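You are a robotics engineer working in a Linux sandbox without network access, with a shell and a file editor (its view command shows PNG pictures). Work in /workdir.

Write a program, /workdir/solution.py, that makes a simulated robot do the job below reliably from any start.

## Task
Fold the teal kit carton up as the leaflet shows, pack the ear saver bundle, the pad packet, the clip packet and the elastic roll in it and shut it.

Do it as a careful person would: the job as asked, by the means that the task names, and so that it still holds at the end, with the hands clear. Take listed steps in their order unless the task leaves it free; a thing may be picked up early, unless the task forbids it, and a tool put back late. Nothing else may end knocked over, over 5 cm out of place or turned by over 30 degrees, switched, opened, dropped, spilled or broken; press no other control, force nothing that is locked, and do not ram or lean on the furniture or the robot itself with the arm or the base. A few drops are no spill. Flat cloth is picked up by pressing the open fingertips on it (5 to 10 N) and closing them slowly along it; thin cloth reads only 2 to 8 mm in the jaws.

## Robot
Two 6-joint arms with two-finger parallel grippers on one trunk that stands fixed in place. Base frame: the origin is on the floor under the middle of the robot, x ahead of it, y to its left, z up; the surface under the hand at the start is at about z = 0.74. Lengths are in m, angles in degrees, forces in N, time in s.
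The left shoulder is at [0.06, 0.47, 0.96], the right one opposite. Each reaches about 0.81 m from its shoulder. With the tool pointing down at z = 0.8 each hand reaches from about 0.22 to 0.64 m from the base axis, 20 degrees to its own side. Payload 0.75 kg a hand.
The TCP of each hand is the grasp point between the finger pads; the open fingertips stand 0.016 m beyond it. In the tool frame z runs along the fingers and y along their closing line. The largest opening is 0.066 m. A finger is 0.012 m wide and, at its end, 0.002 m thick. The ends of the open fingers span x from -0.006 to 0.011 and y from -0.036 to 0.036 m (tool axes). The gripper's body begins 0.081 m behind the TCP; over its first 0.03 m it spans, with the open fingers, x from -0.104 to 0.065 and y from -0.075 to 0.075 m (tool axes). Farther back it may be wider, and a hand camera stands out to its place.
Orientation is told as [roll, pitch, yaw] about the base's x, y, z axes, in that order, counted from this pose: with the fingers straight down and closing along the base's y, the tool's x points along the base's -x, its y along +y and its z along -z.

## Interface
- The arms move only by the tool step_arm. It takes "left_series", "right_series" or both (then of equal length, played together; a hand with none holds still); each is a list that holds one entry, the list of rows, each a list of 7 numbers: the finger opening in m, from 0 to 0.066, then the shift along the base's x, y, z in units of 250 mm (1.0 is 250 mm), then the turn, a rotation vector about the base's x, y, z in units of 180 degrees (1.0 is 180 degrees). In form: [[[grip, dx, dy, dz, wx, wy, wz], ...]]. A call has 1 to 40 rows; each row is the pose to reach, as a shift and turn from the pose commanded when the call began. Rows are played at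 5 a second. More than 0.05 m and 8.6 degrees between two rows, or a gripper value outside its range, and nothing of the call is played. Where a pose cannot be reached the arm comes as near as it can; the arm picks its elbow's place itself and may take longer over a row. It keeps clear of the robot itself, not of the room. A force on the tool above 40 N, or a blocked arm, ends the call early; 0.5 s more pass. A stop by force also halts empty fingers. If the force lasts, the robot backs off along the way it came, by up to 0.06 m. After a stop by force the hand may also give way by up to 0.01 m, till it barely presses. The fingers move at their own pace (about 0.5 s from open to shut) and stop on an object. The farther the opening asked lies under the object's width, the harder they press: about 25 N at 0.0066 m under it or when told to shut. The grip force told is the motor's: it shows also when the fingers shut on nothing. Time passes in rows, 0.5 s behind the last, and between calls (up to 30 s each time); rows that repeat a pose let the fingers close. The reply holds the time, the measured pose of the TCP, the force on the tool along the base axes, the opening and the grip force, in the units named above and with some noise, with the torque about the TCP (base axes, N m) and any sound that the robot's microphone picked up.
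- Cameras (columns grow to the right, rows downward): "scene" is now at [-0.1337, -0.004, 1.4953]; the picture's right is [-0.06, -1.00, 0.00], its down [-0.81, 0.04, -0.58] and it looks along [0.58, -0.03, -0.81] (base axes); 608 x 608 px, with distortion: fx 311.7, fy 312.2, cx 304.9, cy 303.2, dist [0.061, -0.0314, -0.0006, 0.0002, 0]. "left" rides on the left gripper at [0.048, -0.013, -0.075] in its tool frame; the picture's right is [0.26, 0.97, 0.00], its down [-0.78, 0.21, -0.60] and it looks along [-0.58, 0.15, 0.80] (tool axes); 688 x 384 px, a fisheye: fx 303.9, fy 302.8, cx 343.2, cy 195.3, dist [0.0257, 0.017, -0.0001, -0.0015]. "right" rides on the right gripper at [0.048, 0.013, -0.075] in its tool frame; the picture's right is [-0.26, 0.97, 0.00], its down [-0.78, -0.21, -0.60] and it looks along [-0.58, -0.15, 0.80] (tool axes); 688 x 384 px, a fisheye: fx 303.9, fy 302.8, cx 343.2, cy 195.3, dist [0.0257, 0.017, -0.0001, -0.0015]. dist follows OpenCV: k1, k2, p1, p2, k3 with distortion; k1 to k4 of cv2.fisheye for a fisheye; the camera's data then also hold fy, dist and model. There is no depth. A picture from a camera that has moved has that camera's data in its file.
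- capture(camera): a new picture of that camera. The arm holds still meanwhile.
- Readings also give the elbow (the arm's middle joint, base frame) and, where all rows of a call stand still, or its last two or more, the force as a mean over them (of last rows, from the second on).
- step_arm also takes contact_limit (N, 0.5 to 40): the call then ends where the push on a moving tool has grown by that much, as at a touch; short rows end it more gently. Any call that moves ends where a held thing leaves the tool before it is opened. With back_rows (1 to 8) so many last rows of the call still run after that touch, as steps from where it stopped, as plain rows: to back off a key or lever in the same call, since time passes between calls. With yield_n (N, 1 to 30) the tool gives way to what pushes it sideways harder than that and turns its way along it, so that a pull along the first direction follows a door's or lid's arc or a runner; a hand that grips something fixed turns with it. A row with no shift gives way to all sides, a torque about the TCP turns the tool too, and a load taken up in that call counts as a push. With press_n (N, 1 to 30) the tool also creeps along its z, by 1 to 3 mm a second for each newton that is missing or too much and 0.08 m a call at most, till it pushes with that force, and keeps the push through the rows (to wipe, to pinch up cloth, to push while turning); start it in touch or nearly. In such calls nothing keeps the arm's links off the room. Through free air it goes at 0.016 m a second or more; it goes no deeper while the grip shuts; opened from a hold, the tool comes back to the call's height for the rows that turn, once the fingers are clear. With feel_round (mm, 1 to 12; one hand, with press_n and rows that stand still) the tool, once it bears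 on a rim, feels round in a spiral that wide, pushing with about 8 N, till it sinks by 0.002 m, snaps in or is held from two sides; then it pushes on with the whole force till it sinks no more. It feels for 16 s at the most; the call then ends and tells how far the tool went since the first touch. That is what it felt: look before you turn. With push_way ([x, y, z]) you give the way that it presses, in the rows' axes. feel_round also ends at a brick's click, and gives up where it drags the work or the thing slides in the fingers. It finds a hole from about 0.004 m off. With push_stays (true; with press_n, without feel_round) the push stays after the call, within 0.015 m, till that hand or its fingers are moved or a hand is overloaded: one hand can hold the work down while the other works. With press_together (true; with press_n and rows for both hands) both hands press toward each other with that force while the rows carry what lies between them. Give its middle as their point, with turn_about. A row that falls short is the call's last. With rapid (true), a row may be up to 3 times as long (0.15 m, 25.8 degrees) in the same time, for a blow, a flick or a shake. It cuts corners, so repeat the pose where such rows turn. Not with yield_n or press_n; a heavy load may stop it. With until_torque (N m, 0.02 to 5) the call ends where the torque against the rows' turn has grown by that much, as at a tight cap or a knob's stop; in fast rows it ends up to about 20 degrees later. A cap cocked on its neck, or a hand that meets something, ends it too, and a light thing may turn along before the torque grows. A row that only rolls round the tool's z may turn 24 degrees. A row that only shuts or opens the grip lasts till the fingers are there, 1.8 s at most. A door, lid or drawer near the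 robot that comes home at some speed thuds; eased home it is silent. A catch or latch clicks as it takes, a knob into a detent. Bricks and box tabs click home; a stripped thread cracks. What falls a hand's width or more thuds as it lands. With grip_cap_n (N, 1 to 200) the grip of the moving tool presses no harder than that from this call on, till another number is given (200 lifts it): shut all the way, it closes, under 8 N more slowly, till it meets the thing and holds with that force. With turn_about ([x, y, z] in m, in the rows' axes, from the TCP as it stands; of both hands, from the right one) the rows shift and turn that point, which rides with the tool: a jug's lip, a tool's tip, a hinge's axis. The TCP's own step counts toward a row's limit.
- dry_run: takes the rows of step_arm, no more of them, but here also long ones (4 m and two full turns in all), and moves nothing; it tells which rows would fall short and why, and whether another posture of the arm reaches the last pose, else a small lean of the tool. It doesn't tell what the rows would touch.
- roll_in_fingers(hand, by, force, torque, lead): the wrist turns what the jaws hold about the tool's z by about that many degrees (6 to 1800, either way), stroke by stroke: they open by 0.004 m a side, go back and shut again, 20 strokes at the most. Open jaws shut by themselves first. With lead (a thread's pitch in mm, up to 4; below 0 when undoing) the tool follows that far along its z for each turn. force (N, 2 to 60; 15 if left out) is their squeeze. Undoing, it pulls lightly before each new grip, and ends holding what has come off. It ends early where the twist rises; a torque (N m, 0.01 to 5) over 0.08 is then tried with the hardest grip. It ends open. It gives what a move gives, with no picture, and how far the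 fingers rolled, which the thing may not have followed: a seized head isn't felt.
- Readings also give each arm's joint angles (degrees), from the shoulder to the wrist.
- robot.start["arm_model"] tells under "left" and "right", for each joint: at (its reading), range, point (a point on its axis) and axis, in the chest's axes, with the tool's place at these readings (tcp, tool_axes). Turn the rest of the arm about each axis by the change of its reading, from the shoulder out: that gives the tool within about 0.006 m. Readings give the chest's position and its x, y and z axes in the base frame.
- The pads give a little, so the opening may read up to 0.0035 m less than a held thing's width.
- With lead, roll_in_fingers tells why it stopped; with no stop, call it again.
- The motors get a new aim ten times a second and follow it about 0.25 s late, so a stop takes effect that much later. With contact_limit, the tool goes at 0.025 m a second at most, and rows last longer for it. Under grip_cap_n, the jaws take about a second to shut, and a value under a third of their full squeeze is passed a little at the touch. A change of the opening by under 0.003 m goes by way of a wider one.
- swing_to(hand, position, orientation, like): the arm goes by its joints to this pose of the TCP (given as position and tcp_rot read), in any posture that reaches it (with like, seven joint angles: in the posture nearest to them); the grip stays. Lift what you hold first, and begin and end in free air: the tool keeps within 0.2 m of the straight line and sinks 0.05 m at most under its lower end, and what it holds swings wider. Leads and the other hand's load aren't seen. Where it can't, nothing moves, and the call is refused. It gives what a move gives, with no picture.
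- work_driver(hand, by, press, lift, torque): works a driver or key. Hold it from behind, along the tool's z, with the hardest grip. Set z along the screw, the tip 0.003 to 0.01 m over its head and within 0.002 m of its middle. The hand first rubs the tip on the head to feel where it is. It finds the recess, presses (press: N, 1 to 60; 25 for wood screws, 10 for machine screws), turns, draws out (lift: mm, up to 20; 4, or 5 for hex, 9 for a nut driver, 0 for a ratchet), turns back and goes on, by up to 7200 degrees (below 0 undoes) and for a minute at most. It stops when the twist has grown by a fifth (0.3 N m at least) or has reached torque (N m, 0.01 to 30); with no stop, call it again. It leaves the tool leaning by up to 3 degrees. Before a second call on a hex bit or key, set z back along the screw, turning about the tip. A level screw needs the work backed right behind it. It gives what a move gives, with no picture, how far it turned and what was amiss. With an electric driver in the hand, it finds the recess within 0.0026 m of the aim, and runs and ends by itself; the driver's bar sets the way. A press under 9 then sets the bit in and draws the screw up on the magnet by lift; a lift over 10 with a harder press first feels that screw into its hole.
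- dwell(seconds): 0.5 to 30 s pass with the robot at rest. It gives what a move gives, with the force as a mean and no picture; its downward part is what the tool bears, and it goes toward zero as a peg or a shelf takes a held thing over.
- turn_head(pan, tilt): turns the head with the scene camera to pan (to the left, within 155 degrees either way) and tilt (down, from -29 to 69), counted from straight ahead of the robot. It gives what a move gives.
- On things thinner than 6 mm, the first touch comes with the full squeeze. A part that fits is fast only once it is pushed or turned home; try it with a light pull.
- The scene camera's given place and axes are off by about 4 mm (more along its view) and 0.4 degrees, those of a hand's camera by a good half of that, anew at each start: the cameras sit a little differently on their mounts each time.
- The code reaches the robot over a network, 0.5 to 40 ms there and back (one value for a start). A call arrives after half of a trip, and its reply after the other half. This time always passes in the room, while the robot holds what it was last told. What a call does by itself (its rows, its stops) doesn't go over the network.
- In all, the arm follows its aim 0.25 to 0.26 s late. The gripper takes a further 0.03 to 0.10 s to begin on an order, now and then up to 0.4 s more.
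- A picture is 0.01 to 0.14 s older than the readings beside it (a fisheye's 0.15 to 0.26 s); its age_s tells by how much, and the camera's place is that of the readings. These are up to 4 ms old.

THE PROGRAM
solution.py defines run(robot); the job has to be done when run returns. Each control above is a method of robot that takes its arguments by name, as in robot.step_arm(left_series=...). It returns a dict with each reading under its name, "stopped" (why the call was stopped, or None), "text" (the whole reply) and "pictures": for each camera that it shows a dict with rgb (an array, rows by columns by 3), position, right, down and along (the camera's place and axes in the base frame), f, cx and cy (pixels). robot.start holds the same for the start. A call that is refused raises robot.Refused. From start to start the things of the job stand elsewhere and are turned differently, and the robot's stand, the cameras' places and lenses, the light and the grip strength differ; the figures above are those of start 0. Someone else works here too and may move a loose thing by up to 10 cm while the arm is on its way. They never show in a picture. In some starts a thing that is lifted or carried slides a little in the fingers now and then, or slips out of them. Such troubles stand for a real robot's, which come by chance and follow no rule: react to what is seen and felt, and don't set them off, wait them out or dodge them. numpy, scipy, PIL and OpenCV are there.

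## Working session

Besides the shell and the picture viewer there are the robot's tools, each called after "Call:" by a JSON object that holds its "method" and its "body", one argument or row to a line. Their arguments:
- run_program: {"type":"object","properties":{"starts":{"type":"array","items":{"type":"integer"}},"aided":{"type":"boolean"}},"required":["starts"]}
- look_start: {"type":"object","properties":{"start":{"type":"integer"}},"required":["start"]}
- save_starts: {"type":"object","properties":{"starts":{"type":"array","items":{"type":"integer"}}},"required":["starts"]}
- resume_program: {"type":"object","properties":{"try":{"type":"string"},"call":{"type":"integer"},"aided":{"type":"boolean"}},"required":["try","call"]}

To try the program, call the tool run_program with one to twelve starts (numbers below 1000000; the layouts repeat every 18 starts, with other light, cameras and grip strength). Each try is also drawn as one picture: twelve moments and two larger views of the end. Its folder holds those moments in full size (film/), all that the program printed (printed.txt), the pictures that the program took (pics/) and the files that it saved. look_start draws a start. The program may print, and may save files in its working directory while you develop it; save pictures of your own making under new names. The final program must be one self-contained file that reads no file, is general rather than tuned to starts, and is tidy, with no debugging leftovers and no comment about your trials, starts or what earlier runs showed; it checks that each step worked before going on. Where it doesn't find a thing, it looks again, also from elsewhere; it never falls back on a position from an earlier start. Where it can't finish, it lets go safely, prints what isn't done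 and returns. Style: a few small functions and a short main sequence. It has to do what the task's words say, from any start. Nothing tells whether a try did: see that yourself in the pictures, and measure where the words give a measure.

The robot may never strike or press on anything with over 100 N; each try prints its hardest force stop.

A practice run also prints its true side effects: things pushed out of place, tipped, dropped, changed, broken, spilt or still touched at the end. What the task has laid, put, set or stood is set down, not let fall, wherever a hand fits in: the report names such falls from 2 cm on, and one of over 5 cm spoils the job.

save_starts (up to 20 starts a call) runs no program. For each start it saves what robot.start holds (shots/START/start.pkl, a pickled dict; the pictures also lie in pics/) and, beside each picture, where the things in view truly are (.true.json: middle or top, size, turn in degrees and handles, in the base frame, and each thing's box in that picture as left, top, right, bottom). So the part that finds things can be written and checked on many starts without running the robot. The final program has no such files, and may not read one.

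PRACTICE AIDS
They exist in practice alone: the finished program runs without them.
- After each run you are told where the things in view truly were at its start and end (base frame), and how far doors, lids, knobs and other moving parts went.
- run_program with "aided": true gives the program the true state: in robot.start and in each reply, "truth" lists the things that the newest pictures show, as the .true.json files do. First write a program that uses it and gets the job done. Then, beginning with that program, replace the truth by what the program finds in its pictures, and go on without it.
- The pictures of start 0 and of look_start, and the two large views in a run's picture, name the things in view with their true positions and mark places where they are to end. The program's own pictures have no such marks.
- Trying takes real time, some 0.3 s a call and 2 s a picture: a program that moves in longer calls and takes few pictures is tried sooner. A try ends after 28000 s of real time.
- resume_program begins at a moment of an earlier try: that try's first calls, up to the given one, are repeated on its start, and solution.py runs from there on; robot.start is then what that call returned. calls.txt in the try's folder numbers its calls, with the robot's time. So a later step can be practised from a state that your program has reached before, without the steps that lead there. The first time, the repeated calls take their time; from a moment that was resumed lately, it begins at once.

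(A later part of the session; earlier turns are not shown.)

View /workdir/pics/a.png

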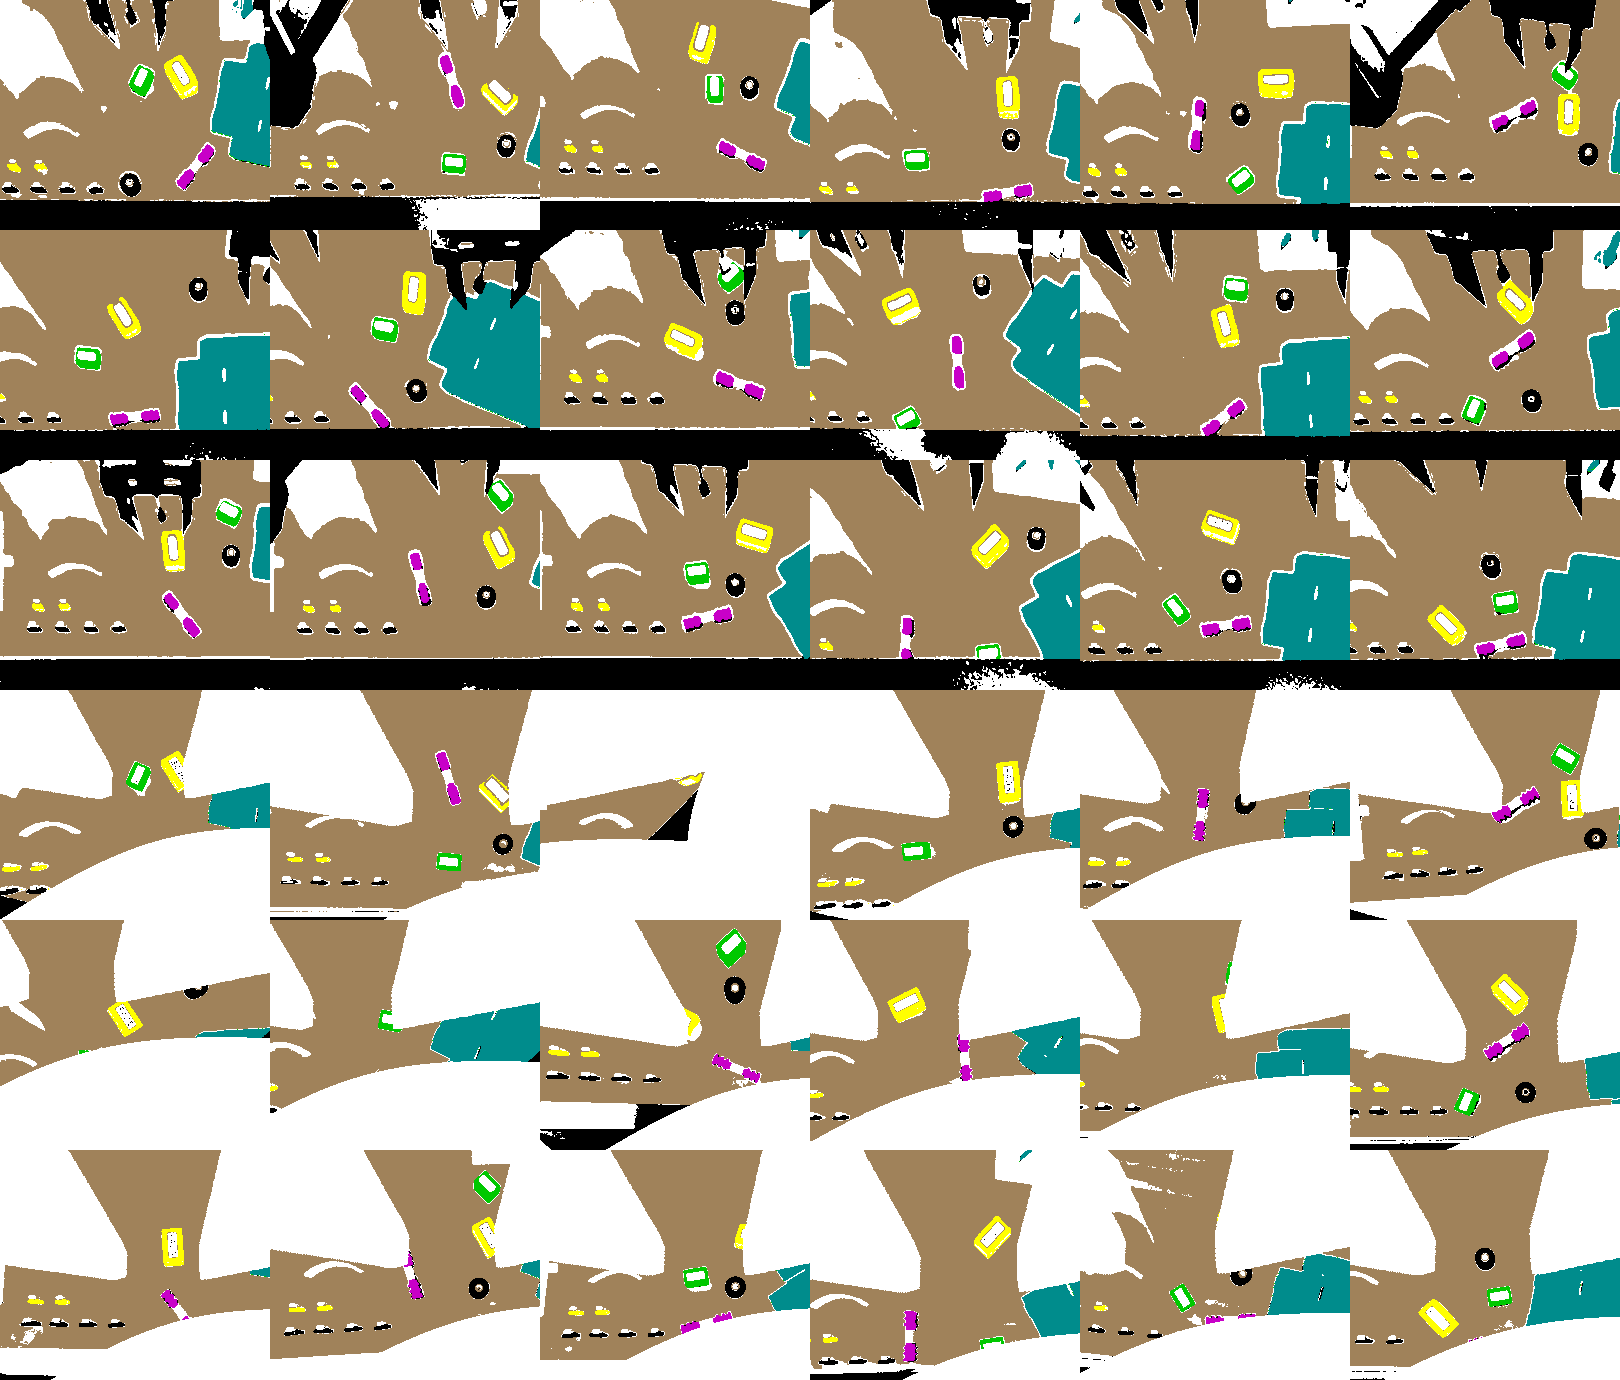

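```bash
cd /workdir; ls runs/040_start7; for r in 035 036 037 038 039 040 047 051 052; do echo "== $r"; [ -f runs/${r}_start7/solution.py ] && sed -n '/^def main/,$p' runs/${r}_start7/solution.py | cut -c1-330; tail -12 runs/${r}_start7/out.txt | cut -c1-150; done
```

```text
calls.txt
film
film.png
log.pkl
out.txt
pics
printed.txt
solution.py
== 035
def main(robot):
    left,right=hands(robot)
    carton=c=look(robot,'right')
    out, crease = -carton.axes[:, 1], carton.at(0.01, -END, 0)
    right.go(right.aim.but(push=-UP*25)); rep(right)
    def at(ahead, height, lean, gap, pitch=0, down=0, inward=0):
        axes = tool(toward(-UP, -out, lean), toward(out, -UP, lean)) @ turn(Y, -pitch)
        return Aim(crease + (out * ahead + UP * height) / 1000, axes, gap / 1000, -1, push=-UP*down-out*inward)
    for ks in ([(96, 30, 45, 0), (85, 48, 45, 0),(60, 55, 45, 0),(32, 70, 45, 20), (8, 78, 45, 50),(-10, 75, 45, 62), (-28, 66, 42, 66, 5)], [(-40, 56, 35, 66, 10, 6)], [(-42, 44, 22, 60, 15, 10)], [(-36, 30, 10, 48, 15, 10)], [(-26, 20, 0, 32, 15, 8)], [(-16, 16, 0, 18, 15, 5)], [(-8, 15, 0, 8, 15, 4)]):
        left.go(*[at(*k) for k in ks], step=0.008, swing=4, cap=27)
        rep(left, str(ks[-1][:2]))
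    left.shut()
    rep(left, 'pinch'); left.robot.capture(camera='right')
    left.open(0.04)
    left.rise()
    rep(left, 'free')
5  r e0,-0,0 F7,6,14 g0.0/23 iw=2 wt=3 fw=6 rbe=70 rs=90 ls=80 rfe=74 lfe=76 C373,-128,741/183/0
6 (-28, 66) l e2,-2,7 F-0,2,2 g66.0/2 wt=62 iw=11 fw=84 rfe=92 lfe=95 rs=82 C373,-130,741/182/0
7 (-40, 56) l e1,3,-3 F-2,4,3 g66.0/1 wt=90 fw=87 rfe=90 lfe=89 ls=89 rs=89 
8 (-42, 44) l e-3,5,-9 F1,-3,2 g60.7/2 wt=97 iw=32 
9 (-36, 30) l e-5,4,-11 F-3,6,0 g48.2/2 iw=53 
10 (-26, 20) l e-5,0,-6 F-0,-5,2 g32.6/2 iw=63 fw=89 C373,-129,741/182/0
11 (-16, 16) l e-5,-3,-1 F-1,-0,-0 g20.9/15 iw=78 wt=86 C373,-128,741/182/0
12 (-8, 15) l e-5,-3,1 F-4,-0,3 g15.1/20 iw=97 wt=74 
13 pinch l e-5,-3,1 F-3,1,3 g14.2/18 iw=100 
16 free l e-0,-1,-2 F10,-21,1 g40.3/0 iw=55 wt=55 fw=51 rfe=87 lfe=87 
== 036
def main(robot):
    left,right=hands(robot)
    carton=c=look(robot,'right')
    out, crease = -carton.axes[:, 1], carton.at(0.01, -END, 0)
    right.go(right.aim.but(push=-UP*25)); rep(right)
    def at(ahead, height, lean, gap, pitch=0, down=0, inward=0, sq=0):
        axes = tool(toward(-UP, -out, lean), toward(out, -UP, lean)) @ turn(Y, -pitch)
        return Aim(crease + (out * ahead + UP * height) / 1000, axes, gap / 1000, -1, push=-UP*down-out*inward, squeeze=sq/1000)
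    for ks in ([(-17, 15, 0, 24, 15), (-17, 7, 0, 24, 15)], [(-9, 7, 0, 10, 15, 0, 0, 10)], [(-9, 7, 4, 10, 15, 0, 0, 10)], [(-17, 7, 0, 24, 15)], [(-9, 7, 0, 10, 15, 0, 0, 10)], [(-9, 7, 0, 10, 15, 0, -10, 10)]):
        left.go(*[at(*k) for k in ks], step=0.008, swing=4, cap=200, wait=3)
        rep(left, str(ks[-1][:3]))
    left.robot.capture(camera='right')
    left.go(at(-20,10,0,40,15))
    left.rise()
    rep(left, 'free')
5  r e1,-1,0 F0,2,18 g0.0/23 iw=110 fw=90 wt=70 rfe=90 lfe=90 rbe=70 lbe=60 ls=90 rs=90 C373,-129,741/182/0
6 (-17, 7, 0) l e-1,0,-0 F4,-9,-1 g24.2/0 
7 (-9, 7, 0) l e-1,0,-0 F-11,21,-0 g8.2/29 C373,-130,742/182/0
8 (-9, 7, 4) l e-1,-0,-0 F6,-14,-0 g8.6/29 C373,-130,741/182/0
9 (-17, 7, 0) l e-0,-0,2 F-3,6,-1 g23.5/0 
10 (-9, 7, 0) l e1,-0,2 F-1,2,-0 g8.2/29 
11 (-9, 7, 0) l e0,0,2 F10,-34,-1 g8.2/29 
14 free l e0,-0,-0 F-5,11,-3 g40.3/0 
== 037
def main(robot):
    left,right=hands(robot)
    c=look(robot,'right'); right.rise(0.09); right.go(Aim(c.at(-0.05,0.25,0.1),leaning(Y,0)))
    left.press(c.at(0.02,-0.097,0.058),leaning(c.axes[:,1],15),25); rep(left,'top pressed'); left.rise(0.05); rep(left)
    c=look(robot,'scene','right')
    f=Fork(right,c.at(-0.092,0.27,CARD),-c.axes[:,0],0.0448,-1)
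    rock_up(f); press_over(f)
23 pinch 18.8 r e-18,-0,-7 F-1,-1,2 g15.1/0 C366,-128,742/180/0
SHORT 17 ["row 1 (row 1: the arm can't take that pose from this posture; short by 0.008 m and 6.0 degrees)"]
24 face r e3,2,2 F1,0,0 g0.0/21 C366,-128,741/180/0
SHORT 11 ["row 1 (row 1: the arm can't take that pose from this posture; short by 0.01 m and 5.0 degrees)"]
25 rest r e-14,0,-6 F-0,-1,0 g6.0/0 C367,-128,742/180/0
STOP 6 stopped in row 6 (right hand): the force on the tool passed its limit at 43 N (t
SHORT 5 ["row 1 (row 1: the arm can't take that pose from this posture; short by 0.011 m and 7.0 degrees)"]
31 pinned r e-4,3,1 F-6,0,3 g65.5/0 llw=4 C366,-116,742/172/0
STOP 38 stopped in row 11 (right hand): the force on the tool passed its limit at 49 N (
36 over r e-7,-2,-4 F-4,0,12 g0.0/20 llw=6 iw=106 C370,-116,742/173/0
SHORT 15 ["row 9 (row 9: the arm can't take that pose from this posture; short by 0.013 m and 9.0 degrees)"]
38 rest r e-0,-2,2 F2,-0,1 g60.0/0 C368,-116,742/172/0
== 038
def main(robot):
    left,right=hands(robot); left.aim=left.aim.but(squeeze=0.02)
    carton=c=look(robot,'right')
    out, crease = -carton.axes[:, 1], carton.at(0.045, -END, 0)
    def at(ahead, height, lean, gap, pitch=0, sq=0):
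        axes = tool(toward(-UP, -out, lean), toward(out, -UP, lean)) @ turn(Y, -pitch)
        return Aim(crease + (out * ahead + UP * height) / 1000, axes, gap / 1000, -1, squeeze=sq/1000)
    left.open(0.025); left.go(at(-17,7,0,25,15)); left.go(at(-8.3,7,0,9.8,15,10),wait=3,cap=27); rep(left,'pinch')
    right.rise(0.07); rep(right,'up')
    right.press(c.at(-0.07,-0.0955,0.058),leaning(toward(-c.axes[:,1],c.axes[:,0],25),35),12); rep(right,'top pressed')
    right.go(right.aim.but(push=-UP*24)); rep(right,'top pressed'); right.rise(0.05)
    right.go(Aim(c.at(-0.0,0.25,0.1),leaning(Y,0))); left.open(0.03); left.rise(); rep(left,'free')
    c=look(robot,'scene','right')
    f=Fork(right,c.at(0,0.3478,CARD),c.axes[:,1],0.0435,-1)
    rock_up(f); press_over(f)
41 pinch -0.4 r e-1,1,0 F1,2,15 g35.0/2 lf=35 C371,-131,742/181/0
42 lifted r e-1,2,-0 F0,3,19 g29.5/4 lf=44 C371,-132,742/181/0
43 harder r e-1,2,-0 F-0,3,18 g29.5/4 C371,-132,741/181/0
STOP 14 stopped in row 5 (right hand): the held thing left the tool; the commanded pose 
STOP 14 stopped in row 10 (right hand): the held thing left the tool; the commanded pose
52 top r e1,2,-0 F-3,-4,18 g28.8/0 lf=90 
54 pinch -0.4 r e-2,5,0 F4,4,19 g21.1/5 lf=56 C371,-134,742/181/0
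55 face r e-1,-4,0 F-1,-8,14 g2.2/23 lf=129 C372,-140,742/181/0
56 rest r e-2,3,-0 F-2,4,6 g40.8/1 lf=70 C371,-135,741/181/0
58 pinned r e-4,0,-1 F-2,0,14 g65.8/0 C371,-135,742/181/0
59 over r e-2,-5,-0 F-4,-7,17 g8.4/19 lf=162 C372,-138,742/181/0
61 rest r e-1,0,0 F-3,-0,-2 g60.2/0 lf=95 fw=50 C370,-135,742/181/0
== 039
def main(robot):
    left,right=hands(robot); left.aim=left.aim.but(squeeze=0.02)
    carton=c=look(robot,'right')
    out, crease = -carton.axes[:, 1], carton.at(0.01, -END, 0)
    def at(ahead, height, lean, gap, pitch=0, sq=0, down=0):
        axes = tool(toward(-UP, -out, lean), toward(out, -UP, lean)) @ turn(Y, -pitch)
        return Aim(crease + (out * ahead + UP * height) / 1000, axes, gap / 1000, -1, squeeze=sq/1000, push=-UP*down)
    for lean in (0,-4,-8,-12,-16,0):
        left.go(at(-8.3,8,lean,9.8-0.8*lean,15,30,12),wait=1,cap=27,swing=3); rep(left,'lean %d'%lean)
    left.open(0.05); rep(left,'open'); robot.dwell(seconds=8); rep(left)
5 lean 0 l e0,0,1 F4,-8,9 g8.2/29 fw=90 iw=110 wt=71 rfe=90 lfe=90 rbe=70 lbe=60 ls=90 rs=90 C373,-130,741/182/0
6 lean -4 l e-2,1,-0 F-6,13,8 g8.6/29 iw=105 wt=75 C371,-128,741/182/0
7 lean -8 l e-1,-0,-1 F-11,23,7 g9.6/29 iw=103 wt=78 C371,-128,742/182/0
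8 lean -12 l e-0,-1,-0 F-12,28,6 g12.2/29 C372,-128,743/182/1
SHORT 5 ['row 1 (row 1: joint 2 at its end (1 is at the shoulder); short by 0.007 m and 2.0 degrees)']
9 lean -16 l e-0,-2,-1 F3,-8,7 g12.2/29 wt=79 C372,-128,742/182/1
   SOUND 10 heard click, click
10 lean 0 l e-1,2,-1 F1,-2,13 g8.4/29 iw=101 C372,-128,742/182/0
11 open l e-1,2,-2 F-1,-0,0 g50.2/0 
12  l e-1,2,-2 F-1,-0,0 g50.2/0 
== 040
def main(robot):
    left,right=hands(robot)
    c=look(robot,'right'); right.rise(0.09); right.go(Aim(c.at(0,0.25,0.1),tool(-UP,-X)))
    left.rise(0.075)
    left.press(c.at(0.01,-0.098,0.057),tool(toward(-UP,-c.axes[:,0],12),-c.axes[:,0]),26); rep(left,'top pressed'); left.rise(0.02); rep(left)
    g=astride_front(c,-20,8,0,34); left.go(g.moved(UP*0.07),g); left.go(front_grip(c),wait=3,cap=27)
    for side,x in((-1,0.345),(1,0.415)):
        left.go(front_grip(by_front(x,0.07,180)),step=0.015); rep(left,'turned')
        c=look(robot,'right')
        f=Fork(right,c.at(0.092*side,0.25,CARD),side*c.axes[:,0],0.0448,side); stand_up(f); f.crease()
    left.go(front_grip(by_front(0.39,0.07,180)),step=0.015); c=look(robot,'scene')
    f=Fork(right,c.at(0,0.3478,CARD),c.axes[:,1],0.0435,-1); stand_up(f); f.crease()
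28 top 0 r e-5,-1,-3 F2,0,13 g37.0/0 llw=0 C341,-33,742/178/0
30 nip r e-5,0,-0 F-0,1,18 g48.5/8 llw=3 C340,-33,742/178/0
31 top 0 r e-5,-0,-4 F4,2,12 g34.3/0 llw=0 C339,-33,742/178/0
33 nip r e-5,0,-0 F-2,1,20 g45.1/9 llw=3 C338,-33,742/178/0
34 top 0 r e-5,1,-4 F2,2,16 g31.4/0 llw=0 C337,-34,742/177/0
36 nip r e-5,1,-0 F4,2,20 g42.5/9 llw=2 
37 top 0 r e-4,2,-4 F6,6,11 g28.8/0 llw=0 
39 nip r e-4,-1,-0 F1,0,20 g42.5/8 llw=3 C336,-34,742/176/0
40 top 0 r e-5,-0,-4 F3,2,11 g28.3/0 llw=0 
42 nip r e-3,-1,-0 F0,0,19 g42.7/8 llw=3 C335,-34,742/176/0
43 top 0 r e-4,-0,-4 F6,4,10 g28.6/0 llw=0 
FAILED a panel would not come up
== 047
def main(robot):
    left,right=hands(robot); left.rise(0.07); c=look(robot,'right')
    left.press(c.at(-0.045,-0.04,CARD),tool(toward(-UP,c.axes[:,1],15),-c.axes[:,1])); rep(left,'hold')
    raise_back_wall(right,c)
    right.go(Aim(c.at(0.09,0.25,0.27),leaning(Y,10)),Aim(c.at(0,0.36,0.24),leaning(Y,30)),behind_lid(c,45,0.22,0.07)); rep(right,'behind')
    left.rise(0.08); c=look(robot,'scene')
    g=astride_front(c,-22,20,0,36); left.go(g.moved(UP*0.06),g); left.shut(); rep(left,'front')
    for s in (60,80,100,115):
        right.go(behind_lid(c,s-12,0.16),behind_lid(c,s,0.16)); rep(right,'swing %d'%s)
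    look(robot,'scene'); rep(right)
    left.open(0.036); left.go(left.aim.moved(UP*0.05),left.aim.moved(UP*0.06+Y*0.12))
    for s in (125,135,145,155,165,172,180):
        right.go(behind_lid(c,s,0.16),step=0.01); rep(right,'swing %d'%s)
        if s in (135,165,180): look(robot,'scene','left'); rep(right)
    right.rise(); look(robot,'scene'); rep(right)
23  r e0,-0,-1 F1,-0,-2 g0.0/14 
26 swing 125 r e-0,-2,-2 F-6,-5,-4 g0.0/14 C374,-58,741/180/0
27 swing 135 r e1,-1,0 F-2,-2,-2 g0.0/13 
30  r e1,-1,0 F-2,-2,-2 g0.0/13 
31 swing 145 r e0,-1,0 F-4,-5,-3 g0.0/14 
32 swing 155 r e-0,-0,0 F-3,-2,-1 g0.0/14 
33 swing 165 r e-1,-1,1 F-9,-9,-2 g0.0/14 
36  r e-1,-1,1 F-9,-9,-2 g0.0/14 
37 swing 172 r e1,-1,1 F-0,-1,-1 g0.0/14 
38 swing 180 r e1,-1,0 F-5,-6,-2 g0.0/14 
41  r e1,-1,0 F-5,-6,-2 g0.0/14 
44  r e-0,-1,1 F-4,-5,-2 g0.0/14 
== 051
def main(robot):
    left,right=hands(robot); right.go(*[right.aim.but(gap=g) for g in(.015,.03,.045)]); right.rise(0.07); c=look(robot,'right'); rep(right)
    stand_up(Fork(right,c,(-0.092,0.235),-X,0.0448),Pose(0.38,-0.06,180)); c=look(robot,'right')
    left.press(c.at(0,-0.045,CARD),tool(toward(-UP,c.axes[:,1],15),-c.axes[:,1])); rep(left,'hold')
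    for side in (-1,1): fold_ear(right,c,side,1,3)
    left.rise(0.07); left.press(c.at(-0.045,-0.04,CARD),tool(toward(-UP,c.axes[:,1],15),-c.axes[:,1]));c=look(robot,'right')
    raise_back_wall(right,c)
    right.go(Aim(c.at(0.09,0.28,0.25),leaning(Y,10)),behind_lid(c,40,0,0.27,35),behind_lid(c,18,0,0.24,45)); rep(right,'behind')
    left.rise(0.08); left.go(before_front(c,40,90),before_front(c,9,40)); c=look(robot,'scene'); rep(left,'stop')
    right.go(behind_lid(c,18,0,0.15,50),behind_lid(c,35,0,0.15,58),behind_lid(c,55,0,0.14,66),behind_lid(c,70,2,0.1,66),behind_lid(c,80,3,lean=66)); rep(right,'80')
    right.go(behind_lid(c,90,8,lean=66),behind_lid(c,90,22,lean=66),step=0.008); rep(right,'112')
    for s in (35,50,68):
        right.go(behind_lid(c,90,s-7),behind_lid(c,90,s),step=0.006); rep(right,'lid %d'%s)
    look(robot,'scene','left'); rep(right)
    left.go(before_front(c,24,50),before_front(c,24,103)); left.go(before_front(c,-17,103),step=0.006); rep(left,'tuck')
    look(robot,'scene','left'); rep(right)
    left.go(before_front(c,-12,85),before_front(c,-9,67),step=0.006); rep(left,'dragged')
    right.go(behind_lid(c,90,81),step=0.006); rep(right,'81')
    left.go(before_front(c,20,70),before_front(c,20,115),before_front(c,-28,115),before_front(c,-28,75)); rep(left)
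    left.go(before_front(c,-28,57,4),step=0.005,wait=25); rep(left,'shut')
    look(robot,'scene','left'); rep(right)
    right.go(right.aim.moved(-right.aim.axes[:,2]*0.12)); left.go(before_front(c,-28,90),before_front(c,60,130)); look(robot,'scene','left'); rep(right); robot.dwell(seconds=20); rep(right)
STOP 6 stopped in row 6 (right hand): the force on the tool passed its limit at 43 N (t
54 lid 68 r e17,-7,17 F-12,-25,24 g66.0/0 lbe=112 rbe=112 llw=81 C382,-39,741/180/0
57  r e17,-7,17 F-12,-25,24 g66.0/0 lbe=115 rbe=115 
59 tuck l e-1,1,-2 F-3,1,-3 g66.0/0 rbe=112 lbe=112 C377,-31,741/181/0
62  r e17,-7,17 F-12,-25,24 g66.0/0 
63 dragged l e-0,1,-1 F0,-1,-2 g66.0/0 C377,-30,741/181/0
64 81 r e2,1,2 F4,2,-0 g66.0/0 bw=65 l=21 rbe=94 lbe=94 C375,32,742/180/0
65  l e-0,-0,1 F0,2,-1 g66.0/0 bw=61 C374,36,741/180/0
66 shut l e-2,2,-4 F0,-1,0 g66.0/0 
69  r e2,1,2 F4,2,-0 g66.0/0 
74  r e-0,1,-0 F2,1,-1 g66.0/0 bw=49 C373,37,741/180/0
75  r e-0,1,-0 F2,1,-1 g66.0/0 
== 052
def main(robot):
    left,right=hands(robot); c=look(robot,'right'); f=Fork(right,c,(-0.092,0.235),-X,0.0448); f.follow(); f.let_go(); f.crease(0.0095); c=look(robot,'right')
    left.press(c.at(0,-0.045,CARD),tool(toward(-UP,c.axes[:,1],15),-c.axes[:,1])); rep(left,'hold')
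    for side in (-1,1): fold_ear(right,c,side,1,3)
    left.rise(0.07); left.press(c.at(-0.045,-0.04,CARD),tool(toward(-UP,c.axes[:,1],15),-c.axes[:,1]));c=look(robot,'right')
    raise_back_wall(right,c)
    right.go(Aim(c.at(0.09,0.28,0.25),leaning(Y,10)),behind_lid(c,40,0,0.27,35),behind_lid(c,18,0,0.24,45)); rep(right,'behind')
    left.rise(0.08); left.go(before_front(c,40,90),before_front(c,9,40)); c=look(robot,'scene'); rep(left,'stop')
    right.go(behind_lid(c,18,0,0.15,50),behind_lid(c,35,0,0.15,58),behind_lid(c,55,0,0.14,66),behind_lid(c,70,2,0.1,66),behind_lid(c,80,3,lean=66)); rep(right,'80')
    right.go(behind_lid(c,90,8,lean=66),behind_lid(c,90,22,lean=66),step=0.008); rep(right,'112')
    for s in (35,50,68):
        right.go(behind_lid(c,90,s-7),behind_lid(c,90,s),step=0.006); rep(right,'lid %d'%s)
    look(robot,'scene','left'); rep(right)
    left.go(before_front(c,24,50),before_front(c,24,103)); left.go(before_front(c,-17,103),step=0.006); rep(left,'tuck')
    look(robot,'scene','left'); rep(right)
    left.go(before_front(c,-12,85),before_front(c,-9,67),step=0.006); rep(left,'dragged')
    right.go(behind_lid(c,90,81),step=0.006); rep(right,'81')
    left.go(before_front(c,20,70),before_front(c,20,115),before_front(c,-28,115),before_front(c,-28,75)); rep(left)
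    left.go(before_front(c,-28,57,4),step=0.005,wait=25); rep(left,'shut')
    look(robot,'scene','left'); rep(right)
    right.go(right.aim.moved(-right.aim.axes[:,2]*0.12)); left.go(before_front(c,-28,90),before_front(c,60,130)); look(robot,'scene','left'); rep(right); robot.dwell(seconds=20); rep(right)
39 lid 50 r e1,-2,-2 F-4,-5,1 g65.8/1 l=46 
40 lid 68 r e0,-2,-3 F0,0,-2 g65.5/0 l=68 
43  r e0,-2,-3 F0,0,-2 g65.5/0 
45 tuck l e0,4,-6 F-1,4,-2 g66.0/0 lf=106 
48  r e0,-2,-3 F0,0,-2 g65.5/0 
49 dragged l e0,2,-3 F1,1,-2 g65.8/0 lf=91 rbe=94 l=76 C368,-54,741/179/0
50 81 r e2,-1,4 F1,-6,6 g65.5/0 lf=94 rbe=100 C371,-52,741/179/0
51  l e1,0,1 F-3,0,2 g65.8/0 lf=46 rbe=98 l=86 C370,-51,741/179/0
52 shut l e3,-3,10 F1,-1,9 g65.8/0 lf=5 rbe=94 l=89 
55  r e2,-1,4 F1,-6,6 g65.5/0 
60  r e-1,-0,-2 F1,2,-1 g65.5/0 l=54 lf=28 bw=51 rbe=89 lbe=91 C370,-50,741/179/0
61  r e-1,-0,-2 F1,2,-1 g65.5/0 
```

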